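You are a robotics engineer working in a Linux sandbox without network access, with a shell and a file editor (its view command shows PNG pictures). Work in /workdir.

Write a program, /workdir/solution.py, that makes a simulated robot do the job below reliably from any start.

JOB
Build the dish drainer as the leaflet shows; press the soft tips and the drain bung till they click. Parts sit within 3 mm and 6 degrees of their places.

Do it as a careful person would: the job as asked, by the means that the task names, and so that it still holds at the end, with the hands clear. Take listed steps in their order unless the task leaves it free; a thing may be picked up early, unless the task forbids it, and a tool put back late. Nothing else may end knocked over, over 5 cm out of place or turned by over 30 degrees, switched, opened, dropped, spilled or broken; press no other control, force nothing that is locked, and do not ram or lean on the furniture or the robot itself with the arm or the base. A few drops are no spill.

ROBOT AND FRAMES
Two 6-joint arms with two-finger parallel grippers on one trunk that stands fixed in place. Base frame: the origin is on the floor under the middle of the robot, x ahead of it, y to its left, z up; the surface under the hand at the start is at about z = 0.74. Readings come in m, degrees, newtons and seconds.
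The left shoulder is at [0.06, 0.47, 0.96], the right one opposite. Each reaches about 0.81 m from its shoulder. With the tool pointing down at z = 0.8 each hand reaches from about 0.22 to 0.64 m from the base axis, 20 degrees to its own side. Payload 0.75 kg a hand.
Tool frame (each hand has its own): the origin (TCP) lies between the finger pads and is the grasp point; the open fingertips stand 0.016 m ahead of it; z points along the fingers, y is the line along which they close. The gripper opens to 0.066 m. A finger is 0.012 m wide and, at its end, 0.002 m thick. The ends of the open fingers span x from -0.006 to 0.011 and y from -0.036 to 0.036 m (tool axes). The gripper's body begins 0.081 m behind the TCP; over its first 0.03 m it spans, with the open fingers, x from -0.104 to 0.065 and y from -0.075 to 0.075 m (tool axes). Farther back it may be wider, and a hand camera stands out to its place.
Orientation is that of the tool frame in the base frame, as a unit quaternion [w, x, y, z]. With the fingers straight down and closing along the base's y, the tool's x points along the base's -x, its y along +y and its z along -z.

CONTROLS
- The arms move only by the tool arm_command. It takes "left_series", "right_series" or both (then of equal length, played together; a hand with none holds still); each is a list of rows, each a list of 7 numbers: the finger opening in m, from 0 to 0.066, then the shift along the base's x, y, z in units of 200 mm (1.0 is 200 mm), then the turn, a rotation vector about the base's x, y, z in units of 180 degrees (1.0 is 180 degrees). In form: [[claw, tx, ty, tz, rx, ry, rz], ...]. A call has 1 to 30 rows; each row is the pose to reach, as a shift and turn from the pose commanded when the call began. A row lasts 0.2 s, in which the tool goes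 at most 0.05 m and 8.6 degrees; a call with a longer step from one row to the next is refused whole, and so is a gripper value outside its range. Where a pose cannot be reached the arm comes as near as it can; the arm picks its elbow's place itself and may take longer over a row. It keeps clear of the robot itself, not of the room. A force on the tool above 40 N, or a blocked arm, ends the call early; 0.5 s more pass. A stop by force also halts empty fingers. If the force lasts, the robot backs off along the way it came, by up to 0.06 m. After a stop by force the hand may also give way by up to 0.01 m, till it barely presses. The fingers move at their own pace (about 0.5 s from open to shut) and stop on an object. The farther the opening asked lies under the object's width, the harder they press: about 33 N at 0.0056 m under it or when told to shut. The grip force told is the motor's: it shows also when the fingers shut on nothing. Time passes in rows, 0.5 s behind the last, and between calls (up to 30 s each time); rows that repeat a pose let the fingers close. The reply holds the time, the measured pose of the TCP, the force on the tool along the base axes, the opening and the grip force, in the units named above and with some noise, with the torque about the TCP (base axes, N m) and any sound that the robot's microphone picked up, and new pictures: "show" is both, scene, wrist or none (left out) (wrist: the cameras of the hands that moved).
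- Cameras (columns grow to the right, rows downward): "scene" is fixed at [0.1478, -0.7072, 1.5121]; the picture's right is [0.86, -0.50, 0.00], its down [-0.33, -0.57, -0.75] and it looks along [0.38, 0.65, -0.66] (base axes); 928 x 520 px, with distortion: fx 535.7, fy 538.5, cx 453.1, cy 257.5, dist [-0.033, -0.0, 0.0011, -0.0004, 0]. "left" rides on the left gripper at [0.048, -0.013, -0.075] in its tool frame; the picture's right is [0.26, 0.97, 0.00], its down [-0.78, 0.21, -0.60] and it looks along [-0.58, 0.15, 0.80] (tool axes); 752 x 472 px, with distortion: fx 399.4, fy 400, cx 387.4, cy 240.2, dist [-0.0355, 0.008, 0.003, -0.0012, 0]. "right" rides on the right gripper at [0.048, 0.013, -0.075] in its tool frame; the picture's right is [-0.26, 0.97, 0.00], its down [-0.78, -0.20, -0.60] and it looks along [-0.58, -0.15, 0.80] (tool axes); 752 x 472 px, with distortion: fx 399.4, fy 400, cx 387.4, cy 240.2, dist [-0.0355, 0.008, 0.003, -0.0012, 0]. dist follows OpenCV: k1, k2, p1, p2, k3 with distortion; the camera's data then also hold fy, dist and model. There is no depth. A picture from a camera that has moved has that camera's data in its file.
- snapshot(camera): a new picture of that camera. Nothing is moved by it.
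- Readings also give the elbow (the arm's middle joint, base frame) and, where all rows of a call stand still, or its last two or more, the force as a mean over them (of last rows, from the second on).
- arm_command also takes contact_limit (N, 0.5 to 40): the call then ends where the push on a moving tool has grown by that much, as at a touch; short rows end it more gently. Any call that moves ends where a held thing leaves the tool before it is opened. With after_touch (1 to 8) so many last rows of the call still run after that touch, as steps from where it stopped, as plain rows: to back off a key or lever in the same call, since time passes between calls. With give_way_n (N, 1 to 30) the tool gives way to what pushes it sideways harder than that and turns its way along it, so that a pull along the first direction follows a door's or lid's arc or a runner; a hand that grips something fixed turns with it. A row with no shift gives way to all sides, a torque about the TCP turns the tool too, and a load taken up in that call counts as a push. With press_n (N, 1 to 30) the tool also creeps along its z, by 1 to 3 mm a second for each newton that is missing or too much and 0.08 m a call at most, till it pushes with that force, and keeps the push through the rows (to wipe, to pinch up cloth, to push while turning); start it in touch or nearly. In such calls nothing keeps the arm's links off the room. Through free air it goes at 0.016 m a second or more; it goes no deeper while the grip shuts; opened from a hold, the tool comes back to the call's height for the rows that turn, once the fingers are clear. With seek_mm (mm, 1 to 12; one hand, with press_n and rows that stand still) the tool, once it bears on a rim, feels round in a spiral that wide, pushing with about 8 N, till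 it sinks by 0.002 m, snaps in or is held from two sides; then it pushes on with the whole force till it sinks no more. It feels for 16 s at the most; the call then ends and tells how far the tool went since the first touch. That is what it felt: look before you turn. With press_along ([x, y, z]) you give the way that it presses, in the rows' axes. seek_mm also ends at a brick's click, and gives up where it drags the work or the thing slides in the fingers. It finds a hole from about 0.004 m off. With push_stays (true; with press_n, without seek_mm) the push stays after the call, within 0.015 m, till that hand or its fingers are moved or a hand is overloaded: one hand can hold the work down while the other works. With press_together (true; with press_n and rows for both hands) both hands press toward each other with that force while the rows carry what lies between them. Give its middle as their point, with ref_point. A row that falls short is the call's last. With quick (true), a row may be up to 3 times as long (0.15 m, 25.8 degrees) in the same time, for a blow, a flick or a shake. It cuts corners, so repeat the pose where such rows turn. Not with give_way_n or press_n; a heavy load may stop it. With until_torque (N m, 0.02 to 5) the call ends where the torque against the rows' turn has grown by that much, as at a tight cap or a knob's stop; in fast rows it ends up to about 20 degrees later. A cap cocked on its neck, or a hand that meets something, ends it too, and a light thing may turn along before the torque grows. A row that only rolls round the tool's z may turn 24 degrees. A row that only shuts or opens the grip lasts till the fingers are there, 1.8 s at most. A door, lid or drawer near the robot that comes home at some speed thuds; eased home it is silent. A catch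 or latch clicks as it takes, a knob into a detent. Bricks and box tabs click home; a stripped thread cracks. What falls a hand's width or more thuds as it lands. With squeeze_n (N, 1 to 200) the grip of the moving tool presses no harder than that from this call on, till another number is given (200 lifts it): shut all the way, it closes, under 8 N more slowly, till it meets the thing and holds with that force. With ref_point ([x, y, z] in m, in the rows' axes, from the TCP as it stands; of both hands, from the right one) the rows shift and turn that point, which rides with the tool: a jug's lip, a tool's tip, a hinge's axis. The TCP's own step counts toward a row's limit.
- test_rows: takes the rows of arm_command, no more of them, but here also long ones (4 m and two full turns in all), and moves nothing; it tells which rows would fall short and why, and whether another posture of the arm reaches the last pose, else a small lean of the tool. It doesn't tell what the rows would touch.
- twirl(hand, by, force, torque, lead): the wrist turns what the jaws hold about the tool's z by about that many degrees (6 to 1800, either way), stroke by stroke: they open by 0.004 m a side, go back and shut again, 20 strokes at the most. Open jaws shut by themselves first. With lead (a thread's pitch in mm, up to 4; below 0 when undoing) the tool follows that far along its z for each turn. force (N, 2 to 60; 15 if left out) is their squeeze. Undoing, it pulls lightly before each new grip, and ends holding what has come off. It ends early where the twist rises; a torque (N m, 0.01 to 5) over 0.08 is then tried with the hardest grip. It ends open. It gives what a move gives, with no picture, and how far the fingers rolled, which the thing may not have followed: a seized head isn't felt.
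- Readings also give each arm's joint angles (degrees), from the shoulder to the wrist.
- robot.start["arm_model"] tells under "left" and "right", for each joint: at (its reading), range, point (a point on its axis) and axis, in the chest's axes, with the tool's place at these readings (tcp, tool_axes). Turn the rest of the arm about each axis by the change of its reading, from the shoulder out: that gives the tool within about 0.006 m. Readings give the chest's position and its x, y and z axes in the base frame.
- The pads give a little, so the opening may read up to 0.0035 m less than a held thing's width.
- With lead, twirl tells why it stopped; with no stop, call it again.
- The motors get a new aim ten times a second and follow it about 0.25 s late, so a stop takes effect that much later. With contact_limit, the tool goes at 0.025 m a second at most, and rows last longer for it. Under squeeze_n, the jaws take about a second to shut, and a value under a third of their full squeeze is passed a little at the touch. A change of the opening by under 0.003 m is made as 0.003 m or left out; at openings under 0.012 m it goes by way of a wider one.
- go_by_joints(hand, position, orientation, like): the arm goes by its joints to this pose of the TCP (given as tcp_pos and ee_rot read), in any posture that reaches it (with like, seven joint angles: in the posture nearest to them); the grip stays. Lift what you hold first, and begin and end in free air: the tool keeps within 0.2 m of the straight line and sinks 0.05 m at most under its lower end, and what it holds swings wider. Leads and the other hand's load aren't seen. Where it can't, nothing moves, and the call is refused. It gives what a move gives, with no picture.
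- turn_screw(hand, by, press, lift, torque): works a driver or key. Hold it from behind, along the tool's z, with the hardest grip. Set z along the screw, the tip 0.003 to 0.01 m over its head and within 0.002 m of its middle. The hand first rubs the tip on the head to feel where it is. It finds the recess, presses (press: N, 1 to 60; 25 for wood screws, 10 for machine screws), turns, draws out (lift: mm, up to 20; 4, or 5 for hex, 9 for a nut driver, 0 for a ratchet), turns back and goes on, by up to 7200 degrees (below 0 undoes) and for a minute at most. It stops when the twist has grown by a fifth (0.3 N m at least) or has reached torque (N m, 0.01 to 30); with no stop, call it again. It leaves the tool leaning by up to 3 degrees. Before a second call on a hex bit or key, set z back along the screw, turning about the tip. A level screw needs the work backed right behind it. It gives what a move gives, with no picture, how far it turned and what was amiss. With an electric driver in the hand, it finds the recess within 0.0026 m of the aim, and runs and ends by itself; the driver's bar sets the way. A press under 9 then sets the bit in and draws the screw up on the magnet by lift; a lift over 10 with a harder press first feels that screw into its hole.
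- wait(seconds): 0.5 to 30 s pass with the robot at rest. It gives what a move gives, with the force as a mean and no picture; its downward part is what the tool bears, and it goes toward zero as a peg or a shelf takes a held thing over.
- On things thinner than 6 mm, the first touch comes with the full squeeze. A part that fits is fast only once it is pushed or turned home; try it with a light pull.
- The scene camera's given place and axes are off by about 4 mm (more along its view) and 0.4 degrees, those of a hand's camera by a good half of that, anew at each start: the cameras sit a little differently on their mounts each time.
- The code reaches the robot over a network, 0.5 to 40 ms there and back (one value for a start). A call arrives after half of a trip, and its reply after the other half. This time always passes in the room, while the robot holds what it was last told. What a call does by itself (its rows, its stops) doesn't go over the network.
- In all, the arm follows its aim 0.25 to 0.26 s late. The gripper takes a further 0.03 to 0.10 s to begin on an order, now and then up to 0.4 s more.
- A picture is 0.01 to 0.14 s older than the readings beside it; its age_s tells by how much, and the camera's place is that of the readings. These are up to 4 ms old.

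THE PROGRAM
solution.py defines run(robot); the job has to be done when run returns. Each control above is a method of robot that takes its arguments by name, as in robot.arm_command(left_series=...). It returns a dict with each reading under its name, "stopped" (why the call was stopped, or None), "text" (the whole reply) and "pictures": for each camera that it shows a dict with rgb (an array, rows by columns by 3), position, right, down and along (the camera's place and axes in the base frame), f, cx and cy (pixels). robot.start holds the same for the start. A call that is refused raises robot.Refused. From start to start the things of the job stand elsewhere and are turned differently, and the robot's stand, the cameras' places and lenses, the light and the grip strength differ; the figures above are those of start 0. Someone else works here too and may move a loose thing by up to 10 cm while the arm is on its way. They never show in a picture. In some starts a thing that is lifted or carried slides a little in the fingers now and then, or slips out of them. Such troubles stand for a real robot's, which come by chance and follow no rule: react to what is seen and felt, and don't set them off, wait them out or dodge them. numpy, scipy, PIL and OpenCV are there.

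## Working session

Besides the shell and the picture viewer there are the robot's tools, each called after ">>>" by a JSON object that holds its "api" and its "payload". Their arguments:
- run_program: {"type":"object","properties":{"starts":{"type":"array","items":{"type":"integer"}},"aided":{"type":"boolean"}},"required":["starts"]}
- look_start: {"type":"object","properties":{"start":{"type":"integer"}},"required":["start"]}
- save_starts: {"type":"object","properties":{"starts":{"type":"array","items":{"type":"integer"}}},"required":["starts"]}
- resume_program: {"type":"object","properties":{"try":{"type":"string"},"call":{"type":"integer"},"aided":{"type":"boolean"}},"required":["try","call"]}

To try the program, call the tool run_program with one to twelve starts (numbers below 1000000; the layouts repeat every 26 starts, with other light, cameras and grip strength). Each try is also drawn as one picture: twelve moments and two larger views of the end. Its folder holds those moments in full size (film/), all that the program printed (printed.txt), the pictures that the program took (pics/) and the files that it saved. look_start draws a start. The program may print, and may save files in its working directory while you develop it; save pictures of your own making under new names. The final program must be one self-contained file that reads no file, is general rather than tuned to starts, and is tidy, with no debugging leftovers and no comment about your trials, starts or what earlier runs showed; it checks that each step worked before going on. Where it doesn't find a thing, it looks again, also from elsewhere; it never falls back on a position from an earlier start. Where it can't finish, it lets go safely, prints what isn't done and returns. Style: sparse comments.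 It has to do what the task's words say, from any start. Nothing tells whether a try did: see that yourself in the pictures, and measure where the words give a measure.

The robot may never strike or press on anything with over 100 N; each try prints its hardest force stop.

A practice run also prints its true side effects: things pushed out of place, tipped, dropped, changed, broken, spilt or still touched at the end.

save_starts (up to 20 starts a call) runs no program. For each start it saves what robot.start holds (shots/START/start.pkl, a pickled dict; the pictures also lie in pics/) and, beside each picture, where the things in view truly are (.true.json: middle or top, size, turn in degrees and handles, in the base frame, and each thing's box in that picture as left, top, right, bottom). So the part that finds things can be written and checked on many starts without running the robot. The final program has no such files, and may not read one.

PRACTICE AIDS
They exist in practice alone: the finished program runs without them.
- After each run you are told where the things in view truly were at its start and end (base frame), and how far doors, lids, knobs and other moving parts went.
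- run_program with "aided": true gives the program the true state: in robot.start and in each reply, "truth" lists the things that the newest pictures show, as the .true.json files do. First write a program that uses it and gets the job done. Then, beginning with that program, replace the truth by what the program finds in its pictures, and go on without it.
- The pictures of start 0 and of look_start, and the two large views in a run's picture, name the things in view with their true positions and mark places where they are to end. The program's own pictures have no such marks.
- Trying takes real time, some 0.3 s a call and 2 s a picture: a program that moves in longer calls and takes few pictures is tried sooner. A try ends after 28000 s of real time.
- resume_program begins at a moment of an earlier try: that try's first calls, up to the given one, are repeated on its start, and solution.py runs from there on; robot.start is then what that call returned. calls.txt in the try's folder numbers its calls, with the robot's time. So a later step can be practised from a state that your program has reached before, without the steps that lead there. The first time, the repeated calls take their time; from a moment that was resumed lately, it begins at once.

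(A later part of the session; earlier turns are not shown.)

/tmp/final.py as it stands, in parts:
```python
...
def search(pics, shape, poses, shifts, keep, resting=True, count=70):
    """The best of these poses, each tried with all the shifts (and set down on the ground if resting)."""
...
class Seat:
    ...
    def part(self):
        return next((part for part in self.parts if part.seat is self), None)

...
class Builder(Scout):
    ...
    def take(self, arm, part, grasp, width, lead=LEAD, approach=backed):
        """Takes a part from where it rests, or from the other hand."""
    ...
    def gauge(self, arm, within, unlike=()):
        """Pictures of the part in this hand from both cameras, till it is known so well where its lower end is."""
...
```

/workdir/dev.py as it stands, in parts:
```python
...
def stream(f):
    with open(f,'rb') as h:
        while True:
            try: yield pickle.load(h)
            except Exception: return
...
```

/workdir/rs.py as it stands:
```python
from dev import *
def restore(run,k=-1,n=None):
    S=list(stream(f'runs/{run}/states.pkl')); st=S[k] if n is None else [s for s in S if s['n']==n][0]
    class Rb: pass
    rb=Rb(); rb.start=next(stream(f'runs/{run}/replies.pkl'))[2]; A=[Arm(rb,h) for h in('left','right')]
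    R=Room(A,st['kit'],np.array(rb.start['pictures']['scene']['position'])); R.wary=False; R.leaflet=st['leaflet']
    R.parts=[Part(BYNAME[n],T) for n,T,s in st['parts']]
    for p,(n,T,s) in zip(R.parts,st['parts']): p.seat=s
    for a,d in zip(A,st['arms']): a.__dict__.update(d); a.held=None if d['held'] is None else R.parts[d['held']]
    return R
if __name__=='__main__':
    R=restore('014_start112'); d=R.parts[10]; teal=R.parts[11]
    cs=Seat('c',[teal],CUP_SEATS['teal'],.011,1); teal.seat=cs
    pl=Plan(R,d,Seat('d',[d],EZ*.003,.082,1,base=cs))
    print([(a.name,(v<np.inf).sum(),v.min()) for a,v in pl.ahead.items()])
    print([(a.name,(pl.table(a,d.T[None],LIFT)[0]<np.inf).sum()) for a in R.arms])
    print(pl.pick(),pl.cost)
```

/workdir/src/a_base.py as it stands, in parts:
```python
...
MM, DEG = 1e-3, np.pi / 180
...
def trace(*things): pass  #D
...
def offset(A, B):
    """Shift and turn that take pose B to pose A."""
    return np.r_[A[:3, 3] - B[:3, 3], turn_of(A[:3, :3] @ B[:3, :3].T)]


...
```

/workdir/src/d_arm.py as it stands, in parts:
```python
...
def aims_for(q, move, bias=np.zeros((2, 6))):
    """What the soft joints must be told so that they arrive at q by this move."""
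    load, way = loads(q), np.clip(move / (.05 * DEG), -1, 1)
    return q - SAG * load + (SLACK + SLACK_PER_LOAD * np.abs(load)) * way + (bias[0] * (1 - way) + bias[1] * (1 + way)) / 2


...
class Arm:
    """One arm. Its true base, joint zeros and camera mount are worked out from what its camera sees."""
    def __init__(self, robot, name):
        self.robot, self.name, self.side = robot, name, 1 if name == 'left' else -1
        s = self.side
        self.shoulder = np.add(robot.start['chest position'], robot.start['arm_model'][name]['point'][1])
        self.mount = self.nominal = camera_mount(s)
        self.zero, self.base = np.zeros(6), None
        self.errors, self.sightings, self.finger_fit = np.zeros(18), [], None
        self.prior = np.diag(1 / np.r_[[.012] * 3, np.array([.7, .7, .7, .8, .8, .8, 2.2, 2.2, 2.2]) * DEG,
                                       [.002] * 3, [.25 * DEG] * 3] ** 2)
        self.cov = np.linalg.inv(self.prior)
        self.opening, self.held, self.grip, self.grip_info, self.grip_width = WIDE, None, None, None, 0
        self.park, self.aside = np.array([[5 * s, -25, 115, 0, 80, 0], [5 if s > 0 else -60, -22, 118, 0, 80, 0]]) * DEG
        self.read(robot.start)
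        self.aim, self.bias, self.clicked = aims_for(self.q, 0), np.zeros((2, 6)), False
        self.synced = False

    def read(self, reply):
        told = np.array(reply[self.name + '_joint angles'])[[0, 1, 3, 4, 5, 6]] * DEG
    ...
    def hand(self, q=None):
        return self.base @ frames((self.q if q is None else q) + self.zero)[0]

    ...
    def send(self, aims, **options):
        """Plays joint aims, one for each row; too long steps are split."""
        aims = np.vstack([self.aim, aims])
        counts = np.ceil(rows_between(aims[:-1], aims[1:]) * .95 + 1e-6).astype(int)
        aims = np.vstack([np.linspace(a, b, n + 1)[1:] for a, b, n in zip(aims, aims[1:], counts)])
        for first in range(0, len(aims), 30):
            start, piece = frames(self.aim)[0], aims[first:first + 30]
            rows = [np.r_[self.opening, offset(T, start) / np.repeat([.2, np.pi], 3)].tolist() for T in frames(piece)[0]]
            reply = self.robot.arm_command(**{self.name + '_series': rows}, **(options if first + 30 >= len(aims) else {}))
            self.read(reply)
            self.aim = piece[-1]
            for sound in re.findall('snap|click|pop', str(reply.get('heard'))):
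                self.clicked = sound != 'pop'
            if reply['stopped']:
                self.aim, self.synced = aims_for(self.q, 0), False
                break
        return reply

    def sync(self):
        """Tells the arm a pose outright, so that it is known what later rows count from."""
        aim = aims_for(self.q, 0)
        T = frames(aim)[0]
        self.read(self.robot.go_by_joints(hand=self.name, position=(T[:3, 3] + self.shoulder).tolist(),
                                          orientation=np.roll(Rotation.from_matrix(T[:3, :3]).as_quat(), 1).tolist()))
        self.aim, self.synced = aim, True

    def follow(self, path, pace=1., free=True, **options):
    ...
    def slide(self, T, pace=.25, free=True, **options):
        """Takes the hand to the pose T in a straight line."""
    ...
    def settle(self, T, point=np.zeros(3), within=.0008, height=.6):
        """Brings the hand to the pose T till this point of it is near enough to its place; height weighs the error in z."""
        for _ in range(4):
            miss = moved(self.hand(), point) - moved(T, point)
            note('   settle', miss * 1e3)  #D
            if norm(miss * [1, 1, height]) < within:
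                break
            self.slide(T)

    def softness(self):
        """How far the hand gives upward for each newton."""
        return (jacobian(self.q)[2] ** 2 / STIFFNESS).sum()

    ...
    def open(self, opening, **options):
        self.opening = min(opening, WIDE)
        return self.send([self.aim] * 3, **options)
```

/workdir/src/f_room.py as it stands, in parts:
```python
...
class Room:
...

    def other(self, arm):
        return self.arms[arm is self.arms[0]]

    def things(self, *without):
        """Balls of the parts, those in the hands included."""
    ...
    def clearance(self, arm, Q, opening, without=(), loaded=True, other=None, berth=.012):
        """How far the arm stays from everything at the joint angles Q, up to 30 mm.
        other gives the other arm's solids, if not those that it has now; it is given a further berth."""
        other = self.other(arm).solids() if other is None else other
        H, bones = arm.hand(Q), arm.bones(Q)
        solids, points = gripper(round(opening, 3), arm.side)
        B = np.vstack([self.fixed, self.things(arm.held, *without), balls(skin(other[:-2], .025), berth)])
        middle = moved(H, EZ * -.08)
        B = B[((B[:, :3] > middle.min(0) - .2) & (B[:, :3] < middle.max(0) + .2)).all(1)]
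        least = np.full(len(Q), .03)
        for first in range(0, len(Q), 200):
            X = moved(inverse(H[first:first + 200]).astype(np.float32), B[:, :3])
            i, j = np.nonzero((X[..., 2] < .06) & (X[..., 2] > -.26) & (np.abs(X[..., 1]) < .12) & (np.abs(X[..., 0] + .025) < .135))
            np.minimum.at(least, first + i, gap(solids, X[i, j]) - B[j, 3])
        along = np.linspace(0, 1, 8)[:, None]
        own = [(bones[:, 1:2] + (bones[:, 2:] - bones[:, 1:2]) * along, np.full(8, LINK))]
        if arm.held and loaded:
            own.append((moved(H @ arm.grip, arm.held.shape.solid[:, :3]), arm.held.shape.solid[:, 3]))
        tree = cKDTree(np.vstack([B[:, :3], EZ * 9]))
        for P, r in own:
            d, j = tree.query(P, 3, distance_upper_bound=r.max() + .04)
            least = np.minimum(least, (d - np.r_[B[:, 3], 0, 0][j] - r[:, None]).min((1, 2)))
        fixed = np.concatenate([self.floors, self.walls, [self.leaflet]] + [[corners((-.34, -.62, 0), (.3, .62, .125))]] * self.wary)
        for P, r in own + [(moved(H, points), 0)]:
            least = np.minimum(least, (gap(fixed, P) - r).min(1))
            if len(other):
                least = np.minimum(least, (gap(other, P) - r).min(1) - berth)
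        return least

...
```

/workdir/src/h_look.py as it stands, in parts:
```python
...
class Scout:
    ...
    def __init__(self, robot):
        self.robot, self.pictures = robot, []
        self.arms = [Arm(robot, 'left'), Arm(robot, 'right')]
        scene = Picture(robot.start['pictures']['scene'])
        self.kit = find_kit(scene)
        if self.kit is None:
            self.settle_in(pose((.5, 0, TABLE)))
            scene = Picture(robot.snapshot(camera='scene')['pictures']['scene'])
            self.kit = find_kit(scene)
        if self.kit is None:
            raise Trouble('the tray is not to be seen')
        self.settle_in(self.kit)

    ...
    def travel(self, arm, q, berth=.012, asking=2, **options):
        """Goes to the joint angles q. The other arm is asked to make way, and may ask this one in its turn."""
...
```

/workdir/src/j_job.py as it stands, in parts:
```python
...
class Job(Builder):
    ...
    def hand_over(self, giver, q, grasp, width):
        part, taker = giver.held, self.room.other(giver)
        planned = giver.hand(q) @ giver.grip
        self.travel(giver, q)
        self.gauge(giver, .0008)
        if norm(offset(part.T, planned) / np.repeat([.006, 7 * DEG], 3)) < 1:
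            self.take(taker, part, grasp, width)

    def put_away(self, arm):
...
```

```bash
cd /workdir && awk -F'[ |]' '$1>=688 && $1<=704' runs/023_start219/log.txt | cut -c1-150; cat > t5.py <<'EOF'
from dev import *
run='023_start219'
for n,name,free,q0,q1,meant,aim,q,bias in stream(f'runs/{run}/trace.pkl'):
    if name=='left' and 540<=n<=704: print(n,int(free),'goal',q1/DEG,'err',(q-q1)/DEG,'meant',meant/DEG,'bias',bias.ravel()/DEG)
R=list(stream(f'runs/{run}/replies.pkl'))
for n in range(704,737):
    name,kw,r=R[n]
    if 'left_series' in kw: print(n,len(kw['left_series']),np.array(r['left_joint angles']),np.array(r['left_tcp_pos'])*1e3)
EOF
python3 t5.py | cut -c1-260
```

```text
688 1277|   look right doubt 1.0 share 0.75 support 144 [ 0.07  0.11  0.05  0.    0.02 -0.01]
688 1277|  check the teal cup share 0.71 support 84 [-0.21  1.9  -0.41  1.14  0.86  0.11] [0.46 0.54 0.13]
688 1277| ===== the divider
688 1277| PICK divider left 4.0 [ -24.76   45.83   97.37  139.4    32.4  -155.24] [-0.91  0.   -0.42] [-14.89   0.    51.52]
688 1277|   travel left 3 1.0 [ -27.18   38.95  107.74  139.3    35.9  -157.55]
690 1284|   look left doubt 1.4 share 0.97 support 14 [ 0.2  -0.    0.05 -0.01 -0.06  0.02]
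690 1284|   confirm divider share 1.00 support 22 [ 0.02 -0.35 -0.    0.   -0.02 -0.31]
691 1286|    settle [-0.11  3.49 -7.24]
692 1287|    settle [-1.52 -1.62 -7.07]
693 1288|    settle [ 0.53  2.49 -5.31]
694 1289|    settle [ 0.16  0.84 -5.21]
696 1292|    settle [ 0.2   1.28 -7.87]
697 1293|    settle [ 0.53  2.08 -7.8 ]
698 1294|    settle [-0.4   0.07 -7.55]
699 1295|    settle [ 0.18  2.73 -7.62]
702 1299|  grasp divider left width 2.2 [-1.85  0.12 -7.56  0.16  0.84  0.45]
704 1303| NEXT pass 3.3
704 1303|   travel left 3 1.0 [-44.95  25.26  79.24 -43.04  54.27  73.44]
549 0 goal [-37.42  41.    60.8   -6.72  66.44 -37.1 ] err [-0.01  0.01  0.12 -0.1  -0.13 -0.02] meant [ 0.67 -4.23 -0.84  0.19  5.1  -0.12] bias [-0.01 -0.17  0.07  0.04  0.23 -0.05 -0.04  0.03  0.    0.02  0.01  0.01]
554 1 goal [-32.26  42.65  61.98   1.64  73.91 -33.56] err [-0.03 -0.02 -0.07  0.17  0.08 -0.24] meant [ 0.04  1.33  2.62 -0.37 -4.05 -0.14] bias [-0.01 -0.17  0.06  0.04  0.23 -0.05 -0.07 -0.01  0.    0.01  0.06 -0.11]
555 1 goal [-32.27  43.84  63.34   1.64  71.36 -33.55] err [-0.03  0.25 -0.21 -0.14  0.47  0.24] meant [ 0.02  1.28  1.3  -0.17 -2.57  0.25] bias [-0.01 -0.17  0.06 -0.01  0.21  0.02 -0.07  0.    0.03  0.01  0.06 -0.11]
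556 1 goal [-32.27  43.84  63.34   1.64  71.36 -33.55] err [-0.03 -0.02  0.07  0.05  0.03 -0.16] meant [ 0.03 -0.25  0.21  0.14 -0.47 -0.24] bias [-0.01 -0.17  0.06  0.03  0.07  0.02 -0.07 -0.07  0.09  0.01  0.06 -0.18]
559 0 goal [-32.31  43.31  63.     1.7   72.25 -33.71] err [ 0.02  0.01  0.05  0.11 -0.03  0.01] meant [ 0.   -0.4  -0.45  0.    0.85 -0.  ] bias [-0.01 -0.17  0.06  0.03  0.06  0.07 -0.07 -0.07  0.07 -0.01  0.06 -0.18]
560 1 goal [-32.27  41.36  59.64   1.65  77.54 -33.58] err [-0.03 -0.02  0.26 -0.06 -0.15 -0.03] meant [ 0.02 -1.63 -3.96 -0.16  5.55  0.11] bias [-0.01 -0.17  0.06  0.03  0.06  0.07 -0.07 -0.07  0.07 -0.01  0.06 -0.18]
566 1 goal [-38.06  48.65  48.83   1.38  81.14 -39.37] err [-0.15  0.23 -0.35  0.31  0.25 -0.15] meant [ 0.21  0.41  1.98 -0.63 -2.61  0.05] bias [-0.04 -0.16 -0.07  0.05  0.06 -0.03 -0.07 -0.07  0.07 -0.    0.09 -0.17]
578 0 goal [-37.99  48.04  45.38   1.35  85.24 -39.44] err [-0.07  0.16 -0.36  0.05  0.27 -0.15] meant [ 0.05 -0.99 -6.75  0.01  7.74 -0.03] bias [-0.04 -0.16 -0.07 -0.04 -0.01 -0.03 -0.02 -0.14  0.17 -0.    0.09 -0.13]
691 1 goal [ -25.58   43.02  101.76  140.22   33.79 -156.73] err [ 0.06  0.87 -0.43 -1.53  0.11  0.91] meant [ 1.73  3.07 -5.51  2.62 -2.61 -0.02] bias [-0.02 -0.38 -0.04 -0.29 -0.1  -0.15  0.35 -0.41 -0.22  0.05  0.23  0.14]
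692 1 goal [ -25.58   43.02  101.76  140.22   33.79 -156.73] err [-0.44  0.85 -0.48 -1.6  -0.01  0.91] meant [-0.06 -0.87  0.43  1.53 -0.11 -0.91] bias [-0.02 -0.38  0.09 -0.29 -0.14 -0.29  0.33 -0.47 -0.22  0.22  0.23  0.14]
693 1 goal [ -25.58   43.02  101.76  140.22   33.79 -156.73] err [ 0.05  0.78 -0.42 -0.93  0.31  0.41] meant [ 0.44 -0.85  0.48  1.6   0.01 -0.91] bias [ 0.12 -0.45  0.09 -0.29 -0.14 -0.38  0.33 -0.47 -0.08  0.33  0.23  0.14]
694 1 goal [ -25.58   43.02  101.76  140.22   33.79 -156.73] err [-0.08  0.76 -0.43 -0.82  0.23  0.03] meant [-0.05 -0.78  0.42  0.93 -0.31 -0.41] bias [ 0.12 -0.49  0.09 -0.29 -0.14 -0.45  0.31 -0.47  0.05  0.41  0.09  0.14]
695 1 goal [ -25.58   43.02  101.76  140.22   33.79 -156.73] err [ 0.01  0.73 -0.41 -1.13 -0.18  0.82] meant [ 0.08 -0.76  0.43  0.82 -0.23 -0.03] bias [ 0.14 -0.53  0.09 -0.29 -0.21 -0.45  0.31 -0.47  0.17  0.47  0.09  0.14]
696 1 goal [ -24.68   45.81   97.46  140.05   32.3  -155.63] err [-0.13  1.08 -0.74 -1.66  0.12  1.82] meant [ 0.87  2.09 -3.97  0.9  -1.34  0.3 ] bias [ 0.14 -0.55  0.09 -0.29 -0.15 -0.5   0.31 -0.47  0.3   0.51  0.09  0.14]
697 1 goal [ -24.68   45.81   97.46  140.05   32.3  -155.63] err [ 0.05  1.04 -0.67 -1.13 -0.02  0.84] meant [ 0.13 -1.08  0.74  1.66 -0.12 -1.82] bias [ 0.14 -0.55  0.24 -0.29 -0.19 -0.5   0.35 -0.51  0.3   0.54  0.09 -0.08]
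698 1 goal [ -24.68   45.81   97.46  140.05   32.3  -155.63] err [-0.24  1.   -0.65 -1.54  0.1   1.04] meant [-0.05 -1.04  0.67  1.13  0.02 -0.84] bias [ 0.14 -0.56  0.24 -0.29 -0.18 -0.53  0.33 -0.51  0.39  0.55  0.09 -0.08]
699 1 goal [ -24.68   45.81   97.46  140.05   32.3  -155.63] err [ 0.12  0.97 -0.47 -0.74  0.12  0.34] meant [ 0.24 -1.    0.65  1.54 -0.1  -1.04] bias [ 0.21 -0.57  0.24 -0.29 -0.18 -0.55  0.33 -0.51  0.45  0.57  0.03 -0.08]
700 1 goal [ -24.68   45.81   97.46  140.05   32.3  -155.63] err [-0.    0.92 -0.4  -0.64 -0.29  0.24] meant [-0.12 -0.97  0.47  0.74 -0.12 -0.34] bias [ 0.21 -0.58  0.24 -0.29 -0.21 -0.56  0.3  -0.51  0.5   0.58  0.03 -0.08]
703 0 goal [ -24.9    45.65   97.48  138.14   31.76 -154.13] err [-0.19  0.64 -0.31 -1.53 -0.16  0.94] meant [-0.   -0.9   0.27 -0.67 -0.45  0.8 ] bias [ 0.21 -0.59  0.24 -0.29 -0.13 -0.58  0.3  -0.51  0.53  0.58  0.03 -0.08]
704 1 goal [ -24.68   39.69   98.84  134.69   28.92 -149.34] err [-0.03  0.82 -0.22 -2.49  0.19  1.74] meant [ 0.41 -6.37  1.05 -2.57 -2.95  4.53] bias [ 0.21 -0.59  0.24 -0.29 -0.13 -0.58  0.3  -0.51  0.53  0.58  0.03 -0.08]
704 8 [  24.7   40.5    0.    98.6 -132.2   29.1  147.6] [635.2 284.5 833.4]
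705 27 [ 45.2  25.    0.   80.8  42.3  52.1 -73.2] [376.    0.7 979. ]
706 1 [ 45.2  25.1   0.   80.8  42.3  52.1 -73.2] [376.    0.5 979.2]
709 7 [ 42.7  34.1   0.   65.4  43.4  72.1 -86. ] [376.2  -0.2 979. ]
710 1 [ 42.7  34.1   0.   65.4  43.4  72.1 -86. ] [376.4  -0.3 979.1]
712 3 [ 42.7  34.3   0.   65.1  43.4  72.4 -85.7] [376.4  -0.4 978.9]
713 1 [ 42.7  34.4   0.   65.   43.4  72.4 -85.7] [376.5  -0.5 979. ]
715 3 [ 42.7  34.5   0.   64.9  43.4  72.5 -85.2] [376.4  -0.3 978.3]
716 1 [ 42.7  34.5   0.   64.9  43.4  72.5 -85.2] [376.4  -0.4 978.4]
718 7 [ 45.1  25.    0.   81.2  41.9  52.3 -73.2] [375.7   3.3 976.2]
719 1 [ 45.1  25.    0.   81.2  41.9  52.3 -73.2] [375.5   3.4 976.2]
722 7 [ 42.8  34.7   0.   64.4  43.2  73.  -85.9] [375.7  -0.8 978.1]
723 1 [ 42.8  34.7   0.   64.4  43.2  72.9 -85.9] [375.8  -0.8 978.1]
725 3 [ 42.7  34.8   0.   64.8  43.3  72.3 -85.5] [377.1  -1.2 976.6]
726 1 [ 42.8  34.7   0.   64.8  43.3  72.3 -85.5] [377.   -1.2 976.9]
728 3 [ 42.8  34.7   0.   65.   43.7  72.3 -85.8] [376.2  -1.4 976.4]
729 1 [ 42.8  34.7   0.   65.   43.7  72.3 -85.8] [376.2  -1.4 976.4]
731 3 [ 42.7  34.8   0.   64.5  42.8  73.  -85.5] [376.7   0.4 976.5]
732 1 [ 42.7  34.8   0.   64.4  42.8  73.  -85.5] [376.8   0.4 976.5]
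734 3 [ 42.8  34.2   0.   64.7  43.7  72.4 -85.7] [376.5  -1.7 983.1]
735 1 [ 42.8  34.2   0.   64.7  43.7  72.4 -85.7] [376.4  -1.7 983.3]
```

```bash
cd /workdir; grep -rn "like=" old | head -5; cat > t5.py <<'EOF'
from dev import *
run='023_start219'
R=list(stream(f'runs/{run}/replies.pkl'))
for n in range(586,600):
    name,kw,r=R[n]
    print(n,name,[k for k in kw if 'series' in k or k=='hand'],r['time'],np.array(r['left_joint angles']),np.array(r['left_tcp_pos'])*1e3,np.array(r['right_joint angles']),np.array(r['right_tcp_pos'])*1e3)
print(R[590][2]['text'][:900])
print(R[595][2]['text'][:300])
import glob
for f in sorted(glob.glob('runs/0[12]*/replies.pkl'))[-60:]:
    R=list(stream(f))
    for n,(name,kw,r) in enumerate(R):
        if name=='go_by_joints' and n>6:
            h=kw['hand']; print(f,n,h,np.array(r[h+'_joint angles'])-R[n-1][2][h+'_joint angles'],np.array(r[h+'_joint angles']),'%.1f'%(r['time']-R[n-1][2]['time']))
EOF
python3 t5.py | cut -c1-900
```

```text
old/src_run021/i_hands.py:83:    def gauge(self, arm, within, unlike=()):
old/src_run021/h_look.py:165:    def viewpoint(self, arm, P, distance, pitch, unlike=(), without=(), other=None):
old/src_run021/h_look.py:206:    def sweep(self, arm, places, pitch=75, unlike=()):
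old/src_ctx3/i_hands.py:63:    def observe(self, arm, unlike=(), base=None):
old/src_ctx3/h_look.py:157:    def viewpoint(self, arm, P, distance, pitch, unlike=(), without=(), other=None):
586 arm_command ['right_series'] 1060.6 [38.  47.6  0.  44.5 -1.4 85.7 39.6] [512.1 123.7 908.2] [15.9 58.1  0.  45.9  0.2 44.2 10.1] [ 716.5 -283.   825.6]
587 arm_command ['right_series'] 1063.0 [37.9 47.5  0.  44.5 -1.4 85.7 39.6] [512.  123.8 908.8] [15.7 58.8  0.  44.5  0.7 44.9  9.7] [ 718.7 -282.8  825.6]
588 arm_command ['right_series'] 1064.1 [37.9 47.5  0.  44.5 -1.4 85.7 39.6] [512.  123.8 909.1] [15.7 58.8  0.  44.6  0.7 44.9  9.7] [ 718.5 -282.9  825.5]
589 arm_command ['right_series'] 1065.6 [37.9 47.4  0.  44.5 -1.4 85.7 39.6] [512.1 123.9 909.4] [15.7 58.5  0.  43.4  1.  46.2  9.2] [ 719.6 -281.9  834.5]
590 arm_command ['right_series'] 1067.7 [37.9 47.4  0.  44.5 -1.4 85.7 39.5] [512.1 123.9 909.8] [15.8 55.4  0.  41.9  1.1 50.9  8.7] [ 717.1 -281.2  873.3]
591 arm_command ['left_series'] 1068.6 [37.9 47.4  0.  44.5 -1.4 85.6 39.5] [512.3 123.7 909.6] [15.8 55.4  0.  41.9  1.1 50.9  8.7] [ 717.1 -281.2  873.3]
592 arm_command ['right_series'] 1069.5 [37.9 47.4  0.  44.5 -1.4 85.6 39.5] [512.2 123.6 909.4] [15.8 55.4  0.  41.9  1.  50.9  8.7] [ 717.1 -281.2  873.3]
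593 arm_command ['right_series'] 1070.7 [37.9 47.4  0.  44.5 -1.4 85.6 39.5] [512.1 123.6 909.1] [15.8 55.4  0.  41.9  1.  50.9  8.7] [ 717.2 -281.1  873.4]
594 arm_command ['right_series'] 1072.2 [37.9 47.5  0.  44.6 -1.4 85.6 39.5] [512.2 123.6 908.9] [15.8 55.4  0.  41.8  1.  50.9  8.7] [ 717.3 -281.1  873.6]
595 arm_command ['left_series'] 1076.2 [ -4.1 -24.3   0.  116.5  -0.7  78.8   1. ] [ 321.1  491.3 1049.1] [15.9 55.5  0.  41.7  1.  51.   8.7] [ 717.3 -280.5  874.2]
596 go_by_joints ['hand'] 1076.9 [ -4.1 -24.3   0.  116.5  -0.7  78.8   1. ] [ 321.   491.3 1049. ] [15.9 55.4  0.  41.8  1.  50.7  8.8] [ 717.8 -280.4  874.5]
597 arm_command ['right_series'] 1080.7 [ -4.1 -24.4   0.  116.7  -0.8  78.8   1. ] [ 320.3  491.4 1048.3] [ -5.  -24.7   0.  115.    0.1  80.1  -0.2] [ 321.1 -492.8 1059.2]
598 arm_command ['right_series'] 1084.4 [ -4.2 -24.4   0.  116.8  -0.8  78.7   1. ] [ 319.9  491.5 1048.1] [ 5.2 34.5  0.  59.1 35.9 67.3 76.8] [ 633.7 -309.3 1000.2]
599 arm_command ['right_series'] 1085.5 [ -4.2 -24.4   0.  116.8  -0.8  78.7   1. ] [ 319.9  491.6 1048.1] [ 5.2 34.6  0.  59.  35.9 67.3 76.8] [ 633.9 -309.2 1000.5]
time: 1067.7
left_tcp_pos: [0.5121, 0.1239, 0.9098]
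left_ee_rot: [0.025, -0.014, 1.0, -0.004]
left_wrist_force: [3.1, -1.4, 0.7]
left_ft_torque: [0.0, -0.04, 0.01]
left_width: 0.0176
left_grip_force: 0.0
left_joint angles: [37.9, 47.4, 0.0, 44.5, -1.4, 85.7, 39.5]
left_elbow: [0.2658, 0.3091, 1.119]
right_tcp_pos: [0.7171, -0.2812, 0.8733]
right_ee_rot: [0.266, -0.055, 0.96, 0.066]
right_wrist_force: [-0.8, 0.0, -1.4]
right_ft_torque: [0.07, -0.08, 0.02]
right_width: 0.0
right_grip_force: 10.8
right_joint angles: [15.8, 55.4, 0.0, 41.9, 1.1, 50.9, 8.7]
right_elbow: [0.3299, -0.394, 1.081]
right joints allow a turn about the tool's z of: [160.0, -180.0]
chest position: [0.0001, -0.0001, 0.9601]
chest axes: [[1.0, 0.0, 0.0], [0.0, 1.0, 0.0], [0.0, 0.0, 1.0]]
stopped in row 6 (right hand): the held thing left the tool; the commanded pose is now the measured one
time: 1076.2
left_tcp_pos: [0.3211, 0.4913, 1.0491]
left_ee_rot: [0.078, -0.044, 0.996, 0.009]
left_wrist_force: [12.5, -0.3, 7.2]
left_ft_torque: [-0.18, 0.39, 0.06]
left_width: 0.0176
left_grip_force: 0.1
left_joint angles: [-4.1, -24.3, 0.0, 116.5, -0.7, 78.8, 1.0]
left_elbow: [-0.0091, 0.465, 1.
runs/015_start0/replies.pkl 18 right [ 0.1  0.5  0.  -0.4 -0.5  0.5  0. ] [ -9.8  40.2   0.   28.2   4.4  60.  -10.1] 0.8
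runs/015_start0/replies.pkl 19 right [-0.3  0.6  0.   0.3  0.2  0.4  0.2] [-10.1  40.8   0.   28.5   4.6  60.4  -9.9] 0.8
runs/015_start0/replies.pkl 20 right [-0.4 -0.6  0.   0.   0.6 -0.5 -0.4] [-10.5  40.2   0.   28.5   5.2  59.9 -10.3] 0.7
runs/015_start0/replies.pkl 21 right [-0.4 -0.7  0.   0.   0.1  0.   0.1] [-10.9  39.5   0.   28.5   5.3  59.9 -10.2] 0.8
runs/015_start0/replies.pkl 22 right [-1.1 -0.8  0.  -0.6 -0.4  0.5  0.3] [-12.   38.7   0.   27.9   4.9  60.4  -9.9] 0.7
runs/015_start0/replies.pkl 23 right [ 1.7  0.1  0.  -1.3  0.8  0.7  0.4] [-10.3  38.8   0.   26.6   5.7  61.1  -9.5] 0.8
runs/015_start0/replies.pkl 24 right [-0.2 -0.3  0.   0.5 -0.1 -0.6 -0.7] [-10.5  38.5   0.   27.1   5.6  60.5 -10.2] 0.8
runs/015_start0/replies.pkl 25 right [ 0.1 -0.2  0.   0.5 -0.2 -0.4 -0.4] [-10.4  38.3   0.   27.6   5.4  60.1 -10.6] 0.7
runs/015_start0/replies.pkl 26 right [ 0.4  1.7  0.  -0.7 -0.4  1.2 -0.1] [-10.   40.    0.   26.9   5.   61.3 -10.7] 0.8
runs/015_start0/replies.pkl 27 right [ 0.4 -0.4  0.   1.4  0.  -1.  -0.1] [ -9.6  39.6   0.   28.3   5.   60.3 -10.8] 0.8
runs/015_start0/replies.pkl 28 right [-0.1 -0.1  0.   0.  -0.6 -0.5  0.1] [ -9.7  39.5   0.   28.3   4.4  59.8 -10.7] 0.8
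runs/015_start0/replies.pkl 29 right [ 0.   1.2  0.  -2.3  0.6  1.5  0.1] [ -9.7  40.7   0.   26.    5.   61.3 -10.6] 0.7
runs/015_start0/replies.pkl 30 right [-0.5 -0.2  0.   1.8  0.4 -1.1 -0.6] [-10.2  40.5   0.   27.8   5.4  60.2 -11.2] 0.8
runs/015_start0/replies.pkl 31 right [ 0.  -0.2  0.   0.6 -0.3 -0.6 -0.1] [-10.2  40.3   0.   28.4   5.1  59.6 -11.3] 0.8
runs/015_start0/replies.pkl 48 right [ 0.2  0.3  0.   0.5 -0.6  0.2  0.1] [ -9.9  25.3   0.   60.5   4.4  70.2 -10. ] 0.8
runs/015_start0/replies.pkl 49 right [-0.2  0.4  0.   0.   0.2  0.   0.1] [-10.1  25.7   0.   60.5   4.6  70.2  -9.9] 0.8
runs/015_start0/replies.pkl 50 right [-0.4 -0.1  0.  -0.7  0.6 -0.1 -0.2] [-10.5  25.6   0.   59.8   5.2  70.1 -10.1] 0.7
runs/015_start0/replies.pkl 51 right [-0.2 -0.3  0.  -0.1 -0.3  0.9  0.5] [-10.7  25.3   0.   59.7   4.9  71.   -9.6] 0.8
runs/015_start0/replies.pkl 52 right [-1.2 -0.9  0.   0.  -0.1 -0.1  0. ] [-11.9  24.4   0.   59.7   4.8  70.9  -9.6] 0.7
runs/015_start0/replies.pkl 53 right [ 1.7 -0.5  0.   0.   0.8 -0.1  0.3] [-10.2  23.9   0.   59.7   5.6  70.8  -9.3] 0.8
runs/015_start0/replies.pkl 54 right [-0.2 -0.4  0.   0.1 -0.3 -0.6 -0.3] [-10.4  23.5   0.   59.8   5.3  70.2  -9.6] 0.8
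runs/015_start0/replies.pkl 55 right [ 0.1 -0.1  0.   0.1 -0.2 -0.1 -0.1] [-10.3  23.4   0.   59.9   5.1  70.1  -9.7] 0.7
runs/015_start0/replies.pkl 56 right [ 0.4  0.9  0.   0.4 -0.3  0.3 -0.4] [ -9.9  24.3   0.   60.3   4.8  70.4 -10.1] 0.8
runs/015_start0/replies.pkl 57 right [ 0.5 -0.4  0.   0.5  0.  -0.8  0. ] [ -9.4  23.9   0.   60.8   4.8  69.6 -10.1] 0.8
runs/015_start0/replies.pkl 58 right [-0.2  0.7  0.  -1.1 -0.6  0.5 -0.1] [ -9.6  24.6   0.   59.7   4.2  70.1 -10.2] 0.8
runs/015_start0/replies.pkl 59 right [ 0.   0.6  0.  -0.9  0.   0.7  0. ] [ -9.6  25.2   0.   58.8   4.2  70.8 -10.2] 0.7
runs/015_start0/replies.pkl 60 right [-0.5  0.3  0.   0.8  0.7 -0.5 -0.6] [-10.1  25.5   0.   59.6   4.9  70.3 -10.8] 0.8
runs/015_start0/replies.pkl 61 right [ 0.   0.   0.   0.4  0.1 -0.5 -0.5] [-10.1  25.5   0.   60.    5.   69.8 -11.3] 0.8
runs/018_start8/replies.pkl 248 right [0.  0.  0.  0.  0.1 0.  0. ] [ 32.6  28.3   0.  115.9 -58.9  56.  131.5] 0.7
runs/020_start108/replies.pkl 277 right [-0.1  0.   0.  -0.1  0.   0.  -0.1] [ 35.2  28.3   0.  102.1   6.9  49.7  39.2] 1.7
runs/020_start115/replies.pkl 246 left [ 0.   0.   0.  -0.1 -0.3  0.   0.1] [ 50.1  38.8   0.   90.3  43.8  38.4 -86.7] 0.8
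runs/020_start115/replies.pkl 667 right [0. 0. 0. 0. 0. 0. 0.] [ 19.9  45.    0.   37.2  19.1  63.7 -29.8] 0.7
runs/020_start121/replies.pkl 313 right [ 0.  -0.1  0.   0.  -0.1 -0.1  0.1] [  45.8   51.4    0.    48.8  -11.8   43.7 -160.9] 0.8
runs/023_start219/replies.pkl 596 right [ 0.  -0.1  0.   0.1  0.  -0.3  0.1] [15.9 55.4  0.  41.8  1.  50.7  8.8] 0.7
```

```bash
cd /workdir && python3 - <<'EOF'
def sub(f,a,b):
    s=open(f).read(); assert s.count(a)==1,(f,a,s.count(a)); open(f,'w').write(s.replace(a,b))
sub('src/d_arm.py','''                self.aim, self.synced = aims_for(self.q, 0), False
                break
        return reply
''','''                for arm in (self, self.partner):  # a stop makes both arms count from where they are
                    arm.read(reply)
                    arm.aim, arm.synced = arm.q, False
                break
        return reply
''')
sub('src/d_arm.py','''        self.synced = False

    def read''','''        self.synced, self.partner = False, None

    def read''')
sub('src/d_arm.py','''        self.aim, self.synced = aim, True
''','''        self.aim, self.bias, self.synced = aim, np.zeros((2, 6)), True
''')
sub('src/d_arm.py','''                break
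            self.slide(T)

''','''                return
            self.slide(T)
        self.synced = self.synced and norm(miss) < .004

''')
sub('src/h_look.py','''        self.arms = [Arm(robot, 'left'), Arm(robot, 'right')]
''','''        self.arms = left, right = Arm(robot, 'left'), Arm(robot, 'right')
        left.partner, right.partner = right, left
''')
sub('src/f_room.py','''    def other(self, arm):
        return self.arms[arm is self.arms[0]]

''','')
sub('src/j_job.py','''        part, taker = giver.held, self.room.other(giver)
        planned = giver.hand(q) @ giver.grip
        self.travel(giver, q)
        self.gauge(giver, .0008)
        if norm(offset(part.T, planned) / np.repeat([.006, 7 * DEG], 3)) < 1:
            self.take(taker, part, grasp, width)
''','''        """Passes the part on, unless it turns out to sit in the fingers otherwise than was planned for."""
        planned = giver.grip
        self.travel(giver, q)
        self.gauge(giver, .0008)
        if norm(offset(giver.grip, planned) / np.repeat([.005, 6 * DEG], 3)) < 1:
            self.take(giver.partner, giver.held, grasp, width)
''')
EOF
sed -i -E 's/(self\.)?room\.other\(([a-z]+)\)/\2.partner/g; s/self\.other\(arm\)/arm.partner/' src/[a-w]_*.py; grep -n "partner" src/*.py | cut -c1-170; grep -n "other(" src/*.py rs.py
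```

```text
src/d_arm.py:127:        self.synced, self.partner = False, None
src/d_arm.py:230:                for arm in (self, self.partner):  # a stop makes both arms count from where they are
src/f_room.py:38:        other = arm.partner.solids() if other is None else other
src/g_plan.py:91:            further = {arm: (crowding + self.ahead[arm.partner]).min(1) + CHANGE for arm in arms}
src/g_plan.py:182:        room, shape, taker = self.room, self.shape, giver.partner
src/h_look.py:72:        left.partner, right.partner = right, left
src/h_look.py:97:        room, other = self.room, arm.partner
src/h_look.py:142:        other = arm.partner
src/h_look.py:170:        other = arm.partner.solids() if other is None else other
src/i_hands.py:10:        giver = arm.partner if arm.partner.held is part else None
src/i_hands.py:79:        part, watcher, H = arm.held, arm.partner, arm.hand()
src/i_hands.py:184:        seen = arm.hold(self.measure(arm, [self.look(arm.partner), self.look(arm)]))
src/i_hands.py:204:            self.is_home(hoop, seat, [self.look(arm.partner), self.look(arm)])
src/i_hands.py:230:                               None if arm.partner.held else NOBODY)
src/j_job.py:131:            plan, other = Plan(self.room, part, seat), arm.partner
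src/j_job.py:155:            self.take(giver.partner, giver.held, grasp, width)
```

```bash
cd /workdir && cat > t6.py <<'EOF'
# how far settle ends off, and how often it runs out of tries
import glob,re,numpy as np
for f in sorted(glob.glob('runs/02[23]*/log.txt')):
    L=open(f).read().splitlines(); out=[]; run=[]
    for l in L+['']:
        if ' settle ' in l: run.append((l.split()[0],np.array(re.search(r'\[(.*)\]',l).group(1).split(),float)))
        else:
            for i in range(3,len(run)):
                if [int(r[0]) for r in run[i-3:i+1]]==list(range(int(run[i][0])-3,int(run[i][0])+1)) and np.linalg.norm(run[i][1])>3: out.append((run[i][0],run[i][1].round(1).tolist()))
            run=[]
    print(f[5:17],out)
EOF
python3 t6.py
```

```text
022_start108 []
022_start122 [('33', [-1.8, 0.4, -3.2])]
022_start125 [('140', [-1.9, -1.3, -2.4])]
022_start128 []
022_start137 [('565', [-2.6, 1.7, -2.4]), ('698', [-1.3, -2.8, -2.1])]
022_start142 [('174', [-1.6, -1.0, -4.7]), ('331', [2.6, 0.2, 3.6]), ('509', [-3.6, 3.2, -3.5])]
022_start149 [('224', [-1.0, -1.4, -3.1]), ('715', [2.0, 1.5, 3.8])]
022_start153 []
023_start208 [('449', [0.0, -0.8, 2.9]), ('529', [2.3, -0.3, 2.4])]
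023_start209 [('701', [0.2, 1.1, 4.4])]
023_start210 [('472', [3.0, -2.2, 4.7])]
023_start211 []
023_start212 [('393', [0.3, -0.1, 3.8]), ('492', [-2.7, 1.1, -2.6]), ('614', [2.2, 1.7, 4.0]), ('681', [-0.1, -1.1, -3.2])]
023_start213 [('183', [1.2, -2.3, 3.4])]
023_start214 [('422', [1.1, -0.9, 3.0]), ('425', [-1.7, 0.4, -2.6]), ('663', [-1.5, -1.5, -2.4])]
023_start215 [('33', [-1.9, 0.4, -3.3])]
023_start216 [('342', [-1.4, -1.7, -4.0]), ('453', [4.0, -3.5, 6.8])]
023_start217 [('517', [1.8, -0.9, 3.3]), ('568', [1.7, -0.9, 3.5]), ('569', [1.4, -1.7, 2.7])]
023_start218 [('111', [0.8, 2.7, 3.2]), ('437', [1.2, -1.4, 3.0])]
023_start219 [('694', [0.2, 0.8, -5.2]), ('699', [0.2, 2.7, -7.6])]
```

```bash
cd /workdir && cat > t5.py <<'EOF'
from dev import *
for f in sorted(glob.glob('runs/02[0-3]*/trace.pkl')):
    m={'left':0,'right':0}; k={}
    for n,name,free,q0,q1,meant,aim,q,bias in stream(f):
        v=np.abs(bias.mean(0)).max()/DEG
        if v>m[name]: m[name]=v; k[name]=(n,int(np.abs(bias.mean(0)).argmax())+1)
    print(f[5:17],'%.2f %.2f'%(m['left'],m['right']),list(k.values()),end=' | ')
EOF
python3 t5.py | fold -w 220
```

```text
020_start108 0.59 0.37 [(585, 3), (541, 3)] | 020_start109 0.22 0.29 [(545, 3), (140, 6)] | 020_start110 0.45 0.31 [(710, 3), (598, 3)] | 020_start111 0.40 0.33 [(583, 3), (262, 3)] | 020_start113 0.31 0.28 [(512, 6), (6
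15, 5)] | 020_start115 0.56 0.60 [(841, 2), (659, 3)] | 020_start116 0.39 0.42 [(325, 3), (96, 6)] | 020_start117 0.48 0.36 [(463, 3), (649, 5)] | 020_start118 0.30 0.27 [(635, 5), (364, 4)] | 020_start119 0.24 0.31 [(32
4, 6), (364, 4)] | 020_start120 0.35 0.24 [(576, 3), (60, 4)] | 020_start121 0.59 0.23 [(590, 2), (287, 6)] | 021_start122 0.34 0.39 [(117, 3), (662, 3)] | 021_start123 0.23 0.40 [(282, 3), (637, 3)] | 021_start124 0.36 
0.43 [(605, 3), (767, 3)] | 021_start125 0.35 0.28 [(551, 3), (410, 3)] | 021_start126 0.31 0.29 [(689, 3), (214, 3)] | 021_start127 0.44 0.35 [(484, 3), (733, 3)] | 021_start128 0.38 0.24 [(553, 3), (230, 3)] | 021_star
t129 0.27 0.32 [(479, 3), (661, 3)] | 022_start108 0.32 0.25 [(502, 3), (636, 3)] | 022_start122 0.31 0.36 [(479, 3), (685, 3)] | 022_start125 0.43 0.29 [(546, 3), (81, 3)] | 022_start128 0.36 0.44 [(395, 3), (655, 3)] |
 022_start137 0.22 0.41 [(31, 2), (621, 3)] | 022_start142 0.27 0.41 [(493, 3), (271, 3)] | 022_start149 0.33 0.26 [(430, 6), (379, 6)] | 022_start153 0.29 0.36 [(694, 3), (248, 3)] | 023_start208 0.22 0.38 [(36, 2), (15
6, 3)] | 023_start209 0.55 0.33 [(579, 3), (380, 3)] | 023_start210 0.34 0.41 [(425, 3), (624, 3)] | 023_start211 0.24 0.30 [(34, 6), (688, 3)] | 023_start212 0.42 0.32 [(592, 3), (108, 6)] | 023_start213 0.37 0.33 [(504
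, 3), (358, 3)] | 023_start214 0.41 0.49 [(449, 3), (607, 3)] | 023_start215 0.26 0.27 [(30, 3), (678, 3)] | 023_start216 0.45 0.38 [(556, 3), (123, 3)] | 023_start217 0.47 0.48 [(617, 3), (675, 3)] | 023_start218 0.24 0
.30 [(135, 4), (542, 3)] | 023_start219 0.55 0.30 [(703, 2), (605, 3)] | 
```

```bash
cd /workdir && python3 - <<'EOF'
def sub(f,a,b):
    s=open(f).read(); assert s.count(a)==1,(f,a,s.count(a)); open(f,'w').write(s.replace(a,b))
sub('src/d_arm.py','''        self.aim, self.bias, self.synced = aim, np.zeros((2, 6)), True
''','''        self.aim, self.synced = aim, True
''')
sub('src/d_arm.py','''                return
            self.slide(T)
        self.synced = self.synced and norm(miss) < .004

''','''                break
            self.slide(T)

''')
EOF
cat rs.py | head -40; diff -r old/src_run022 src | head -120
```

```text
from dev import *
def restore(run,k=-1,n=None):
    S=list(stream(f'runs/{run}/states.pkl')); st=S[k] if n is None else [s for s in S if s['n']==n][0]
    class Rb: pass
    rb=Rb(); rb.start=next(stream(f'runs/{run}/replies.pkl'))[2]; A=[Arm(rb,h) for h in('left','right')]
    R=Room(A,st['kit'],np.array(rb.start['pictures']['scene']['position'])); R.wary=False; R.leaflet=st['leaflet']
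    R.parts=[Part(BYNAME[n],T) for n,T,s in st['parts']]
    for p,(n,T,s) in zip(R.parts,st['parts']): p.seat=s
    for a,d in zip(A,st['arms']): a.__dict__.update(d); a.held=None if d['held'] is None else R.parts[d['held']]
    return R
if __name__=='__main__':
    R=restore('014_start112'); d=R.parts[10]; teal=R.parts[11]
    cs=Seat('c',[teal],CUP_SEATS['teal'],.011,1); teal.seat=cs
    pl=Plan(R,d,Seat('d',[d],EZ*.003,.082,1,base=cs))
    print([(a.name,(v<np.inf).sum(),v.min()) for a,v in pl.ahead.items()])
    print([(a.name,(pl.table(a,d.T[None],LIFT)[0]<np.inf).sum()) for a in R.arms])
    print(pl.pick(),pl.cost)
diff -r old/src_run022/a_base.py src/a_base.py
36,39d35
< def wrap(a):
<     return (a + np.pi) % (2 * np.pi) - np.pi
< 
< 
diff -r old/src_run022/b_cam.py src/b_cam.py
64,67d63
<     def on_plane(self, uv, z):
<         d = self.ray(uv)
<         return self.eye + d * ((z - self.eye[2]) / np.minimum(d[..., 2], -1e-3))[..., None]
< 
219,220c215
<         self.T, self.off = T, offset(T, guess)
<         self.cov = np.linalg.inv(self.info + prior)
---
>         self.T, self.cov = T, np.linalg.inv(self.info + prior)
diff -r old/src_run022/d_arm.py src/d_arm.py
127c127
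<         self.synced = False
---
>         self.synced, self.partner = False, None
230c230,232
<                 self.aim, self.synced = aims_for(self.q, 0), False
---
>                 for arm in (self, self.partner):  # a stop makes both arms count from where they are
>                     arm.read(reply)
>                     arm.aim, arm.synced = arm.q, False
diff -r old/src_run022/f_room.py src/f_room.py
31,33d30
<     def other(self, arm):
<         return self.arms[arm is self.arms[0]]
< 
41c38
<         other = self.other(arm).solids() if other is None else other
---
>         other = arm.partner.solids() if other is None else other
diff -r old/src_run022/g_plan.py src/g_plan.py
91c91
<             further = {arm: (crowding + self.ahead[self.room.other(arm)]).min(1) + CHANGE for arm in arms}
---
>             further = {arm: (crowding + self.ahead[arm.partner]).min(1) + CHANGE for arm in arms}
182c182
<         room, shape, taker = self.room, self.shape, self.room.other(giver)
---
>         room, shape, taker = self.room, self.shape, giver.partner
diff -r old/src_run022/h_look.py src/h_look.py
71c71,72
<         self.arms = [Arm(robot, 'left'), Arm(robot, 'right')]
---
>         self.arms = left, right = Arm(robot, 'left'), Arm(robot, 'right')
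>         left.partner, right.partner = right, left
96c97
<         room, other = self.room, self.room.other(arm)
---
>         room, other = self.room, arm.partner
141c142
<         other = self.room.other(arm)
---
>         other = arm.partner
169c170
<         other = room.other(arm).solids() if other is None else other
---
>         other = arm.partner.solids() if other is None else other
diff -r old/src_run022/i_hands.py src/i_hands.py
10c10
<         giver = self.room.other(arm) if self.room.other(arm).held is part else None
---
>         giver = arm.partner if arm.partner.held is part else None
79c79
<         part, watcher, H = arm.held, self.room.other(arm), arm.hand()
---
>         part, watcher, H = arm.held, arm.partner, arm.hand()
184c184
<         seen = arm.hold(self.measure(arm, [self.look(self.room.other(arm)), self.look(arm)]))
---
>         seen = arm.hold(self.measure(arm, [self.look(arm.partner), self.look(arm)]))
204c204
<             self.is_home(hoop, seat, [self.look(self.room.other(arm)), self.look(arm)])
---
>             self.is_home(hoop, seat, [self.look(arm.partner), self.look(arm)])
230c230
<                                None if self.room.other(arm).held else NOBODY)
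---
>                                None if arm.partner.held else NOBODY)
diff -r old/src_run022/j_job.py src/j_job.py
131c131
<             plan, other = Plan(self.room, part, seat), self.room.other(arm)
---
>             plan, other = Plan(self.room, part, seat), arm.partner
150,151c150,151
<         part, taker = giver.held, self.room.other(giver)
<         planned = giver.hand(q) @ giver.grip
---
>         """Passes the part on, unless it turns out to sit in the fingers otherwise than was planned for."""
>         planned = giver.grip
154,155c154,155
<         if norm(offset(part.T, planned) / np.repeat([.006, 7 * DEG], 3)) < 1:
<             self.take(taker, part, grasp, width)
---
>         if norm(offset(giver.grip, planned) / np.repeat([.005, 6 * DEG], 3)) < 1:
>             self.take(giver.partner, giver.held, grasp, width)
```

```bash
cd /workdir && grep -n -B12 -A14 "left the tool" runs/020_start115/log.txt | grep -v "look \|settle" | cut -c1-170; cat > t5.py <<'EOF'
from dev import *
R=list(stream('runs/020_start115/replies.pkl'))
for n,(name,kw,r) in enumerate(R):
    if 'left the tool' in str(r['stopped']):
        for m in range(n-5,n+3):
            name,kw,r=R[m]; print(m,name,[(k,len(kw[k])) for k in kw if 'series' in k],r['time'],np.array(r['right_tcp_pos'])*1e3,r['right_width'],r.get('heard'))
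EOF
python3 t5.py; grep -l "left the tool" runs/*/log.txt; cat sm.py
```

```text
724-646 1120|   confirm white cup share 0.79 support 56 [ 0.75 -0.06 -0.64 -0.07  0.01  0.28]
733-658 1135|  grasp white cup right width 51.0 [ 2.94  1.68  4.62  0.03 -0.52  0.  ]
734-660 1138| NEXT seat 0.6
735-660 1138|   travel right 2 1.0 [ 23.67  58.79  36.82  38.39  73.74 -69.45]
736:661 1141| !! stopped in row 8 (right hand): the held thing left the tool; the commanded pose is now the thud
737:661 1141| TROUBLE the right arm was stopped: stopped in row 8 (right hand): the held thing left the tool; the commanded pose is now the measured one
738-665 1146| ===== the white cup
739-665 1146|   travel left 1 1.0 [  5. -25. 115.   0.  80.   0.]
740-667 1150|   travel right 1 1.0 [ -5. -25. 115.   0.  80.   0.]
741-668 1154|   travel right 1 1.0 [15.11 33.99 57.43 31.04 72.92 69.87]
743-670 1158|   travel right 1 1.0 [ -3.69  41.7   61.22  61.24  67.98 112.32]
745-671 1162|   spot white cup [ 194.3 -103.8   44. ] 2 (array([ 191.2 , -115.7 ,   38.74]), array([ 0.64,  0.77, -0.01]), '0.89 243')
746-671 1162| found white cup (array([ 191.2 , -115.7 ,   38.74]), array([ 0.64,  0.77, -0.01]))
747-671 1162|   travel right 1 1.0 [22.81 50.63 57.42 40.17 33.05 75.06]
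749-672 1166|   travel right 1 1.0 [ 14.26  53.46  64.87  87.67  31.1  123.98]
751-673 1170|   inspect white cup [ 190.15 -115.7    38.71] [ 0.64  0.77 -0.01] share 0.85 rival 0.67 1
656 arm_command [('right_series', 3)] 1132.8 [ 718.6 -281.5  829.9] 0.0658 None
657 arm_command [('right_series', 3)] 1134.1 [ 718.2 -281.3  829.3] 0.051 None
658 arm_command [('right_series', 3)] 1135.3 [ 718.3 -281.4  829.7] 0.051 None
659 arm_command [('right_series', 5)] 1136.8 [ 720.9 -279.9  843. ] 0.051 None
660 arm_command [('right_series', 6)] 1138.5 [ 716.6 -280.6  865.8] 0.051 None
661 arm_command [('right_series', 17)] 1141.1 [ 662.3 -189.7 1017.4] 0.0 thud
662 arm_command [('left_series', 2)] 1142.0 [ 662.4 -189.7 1017.6] 0.0 None
663 arm_command [('right_series', 2)] 1142.9 [ 662.6 -189.8 1017.8] 0.0 None
runs/020_start115/log.txt
runs/023_start219/log.txt
import sys,re,glob,collections,numpy as np
np.set_printoptions(precision=1,suppress=True,linewidth=200)
num=lambda s:[float(x) for x in re.findall(r'-?\d+\.?\d*',s)]
C=collections.defaultdict(list)
for d in sorted(glob.glob('runs/%s*'%sys.argv[1]),key=lambda d:int(d.split('start')[1].split('_')[0])):
    out=[];prev=''
    for l in open(d+'/log.txt'):
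        h,_,t=l.partition('|'); t=t.strip(); w=t.split(' ')[0]
        if w=='=====': kind=next(k for k in('bung','tip','peg','hoop','white','teal','div') if k in t); out.append(kind[0].upper() if kind!='teal' else 'C')
        elif not out: continue
        elif w=='sink' and prev!='sink' and prev!='!!': out[-1]+='s'
        elif w=='lay': out[-1]+='_'
        elif w=='FETCH': out[-1]+='f'
        elif w=='NEXT' and 'pass' in t: out[-1]+='>'
        elif w=='TROUBLE': out[-1]+='!'
        elif w=='found': out[-1]+='?'
        elif w=='!!' and 'snap' not in t: out[-1]+='#'
        elif w=='END': out.append(h.split()[1]+'s '+t[4:].split('cpu')[0])
        if w=='check' and 'share' in t:
            k=next(k for k in('bung','tip','peg','hoop','white','teal','div') if k in t); C['check '+k].append(num(t.split('share')[1])[:8])
        if w=='bottomed': C['bottomed '+kind].append(num(t))
        if w=='sink' : last=num(t)[2]; 
        if prev=='sink' and w not in('sink','!!'): C['last '+kind].append([last])
        if w=='grasp': C['grasp '+t.split()[1]].append(num(t)[:4])
        prev=w
    print(d[9:].ljust(9),re.sub(r'!{6,}','!*',' '.join(out)))
if len(sys.argv)>2:
    for k in sorted(C):
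        a=np.array(C[k]); print(k,len(a),'med',np.median(a,0),'min',a.min(0),'max',a.max(0))
```

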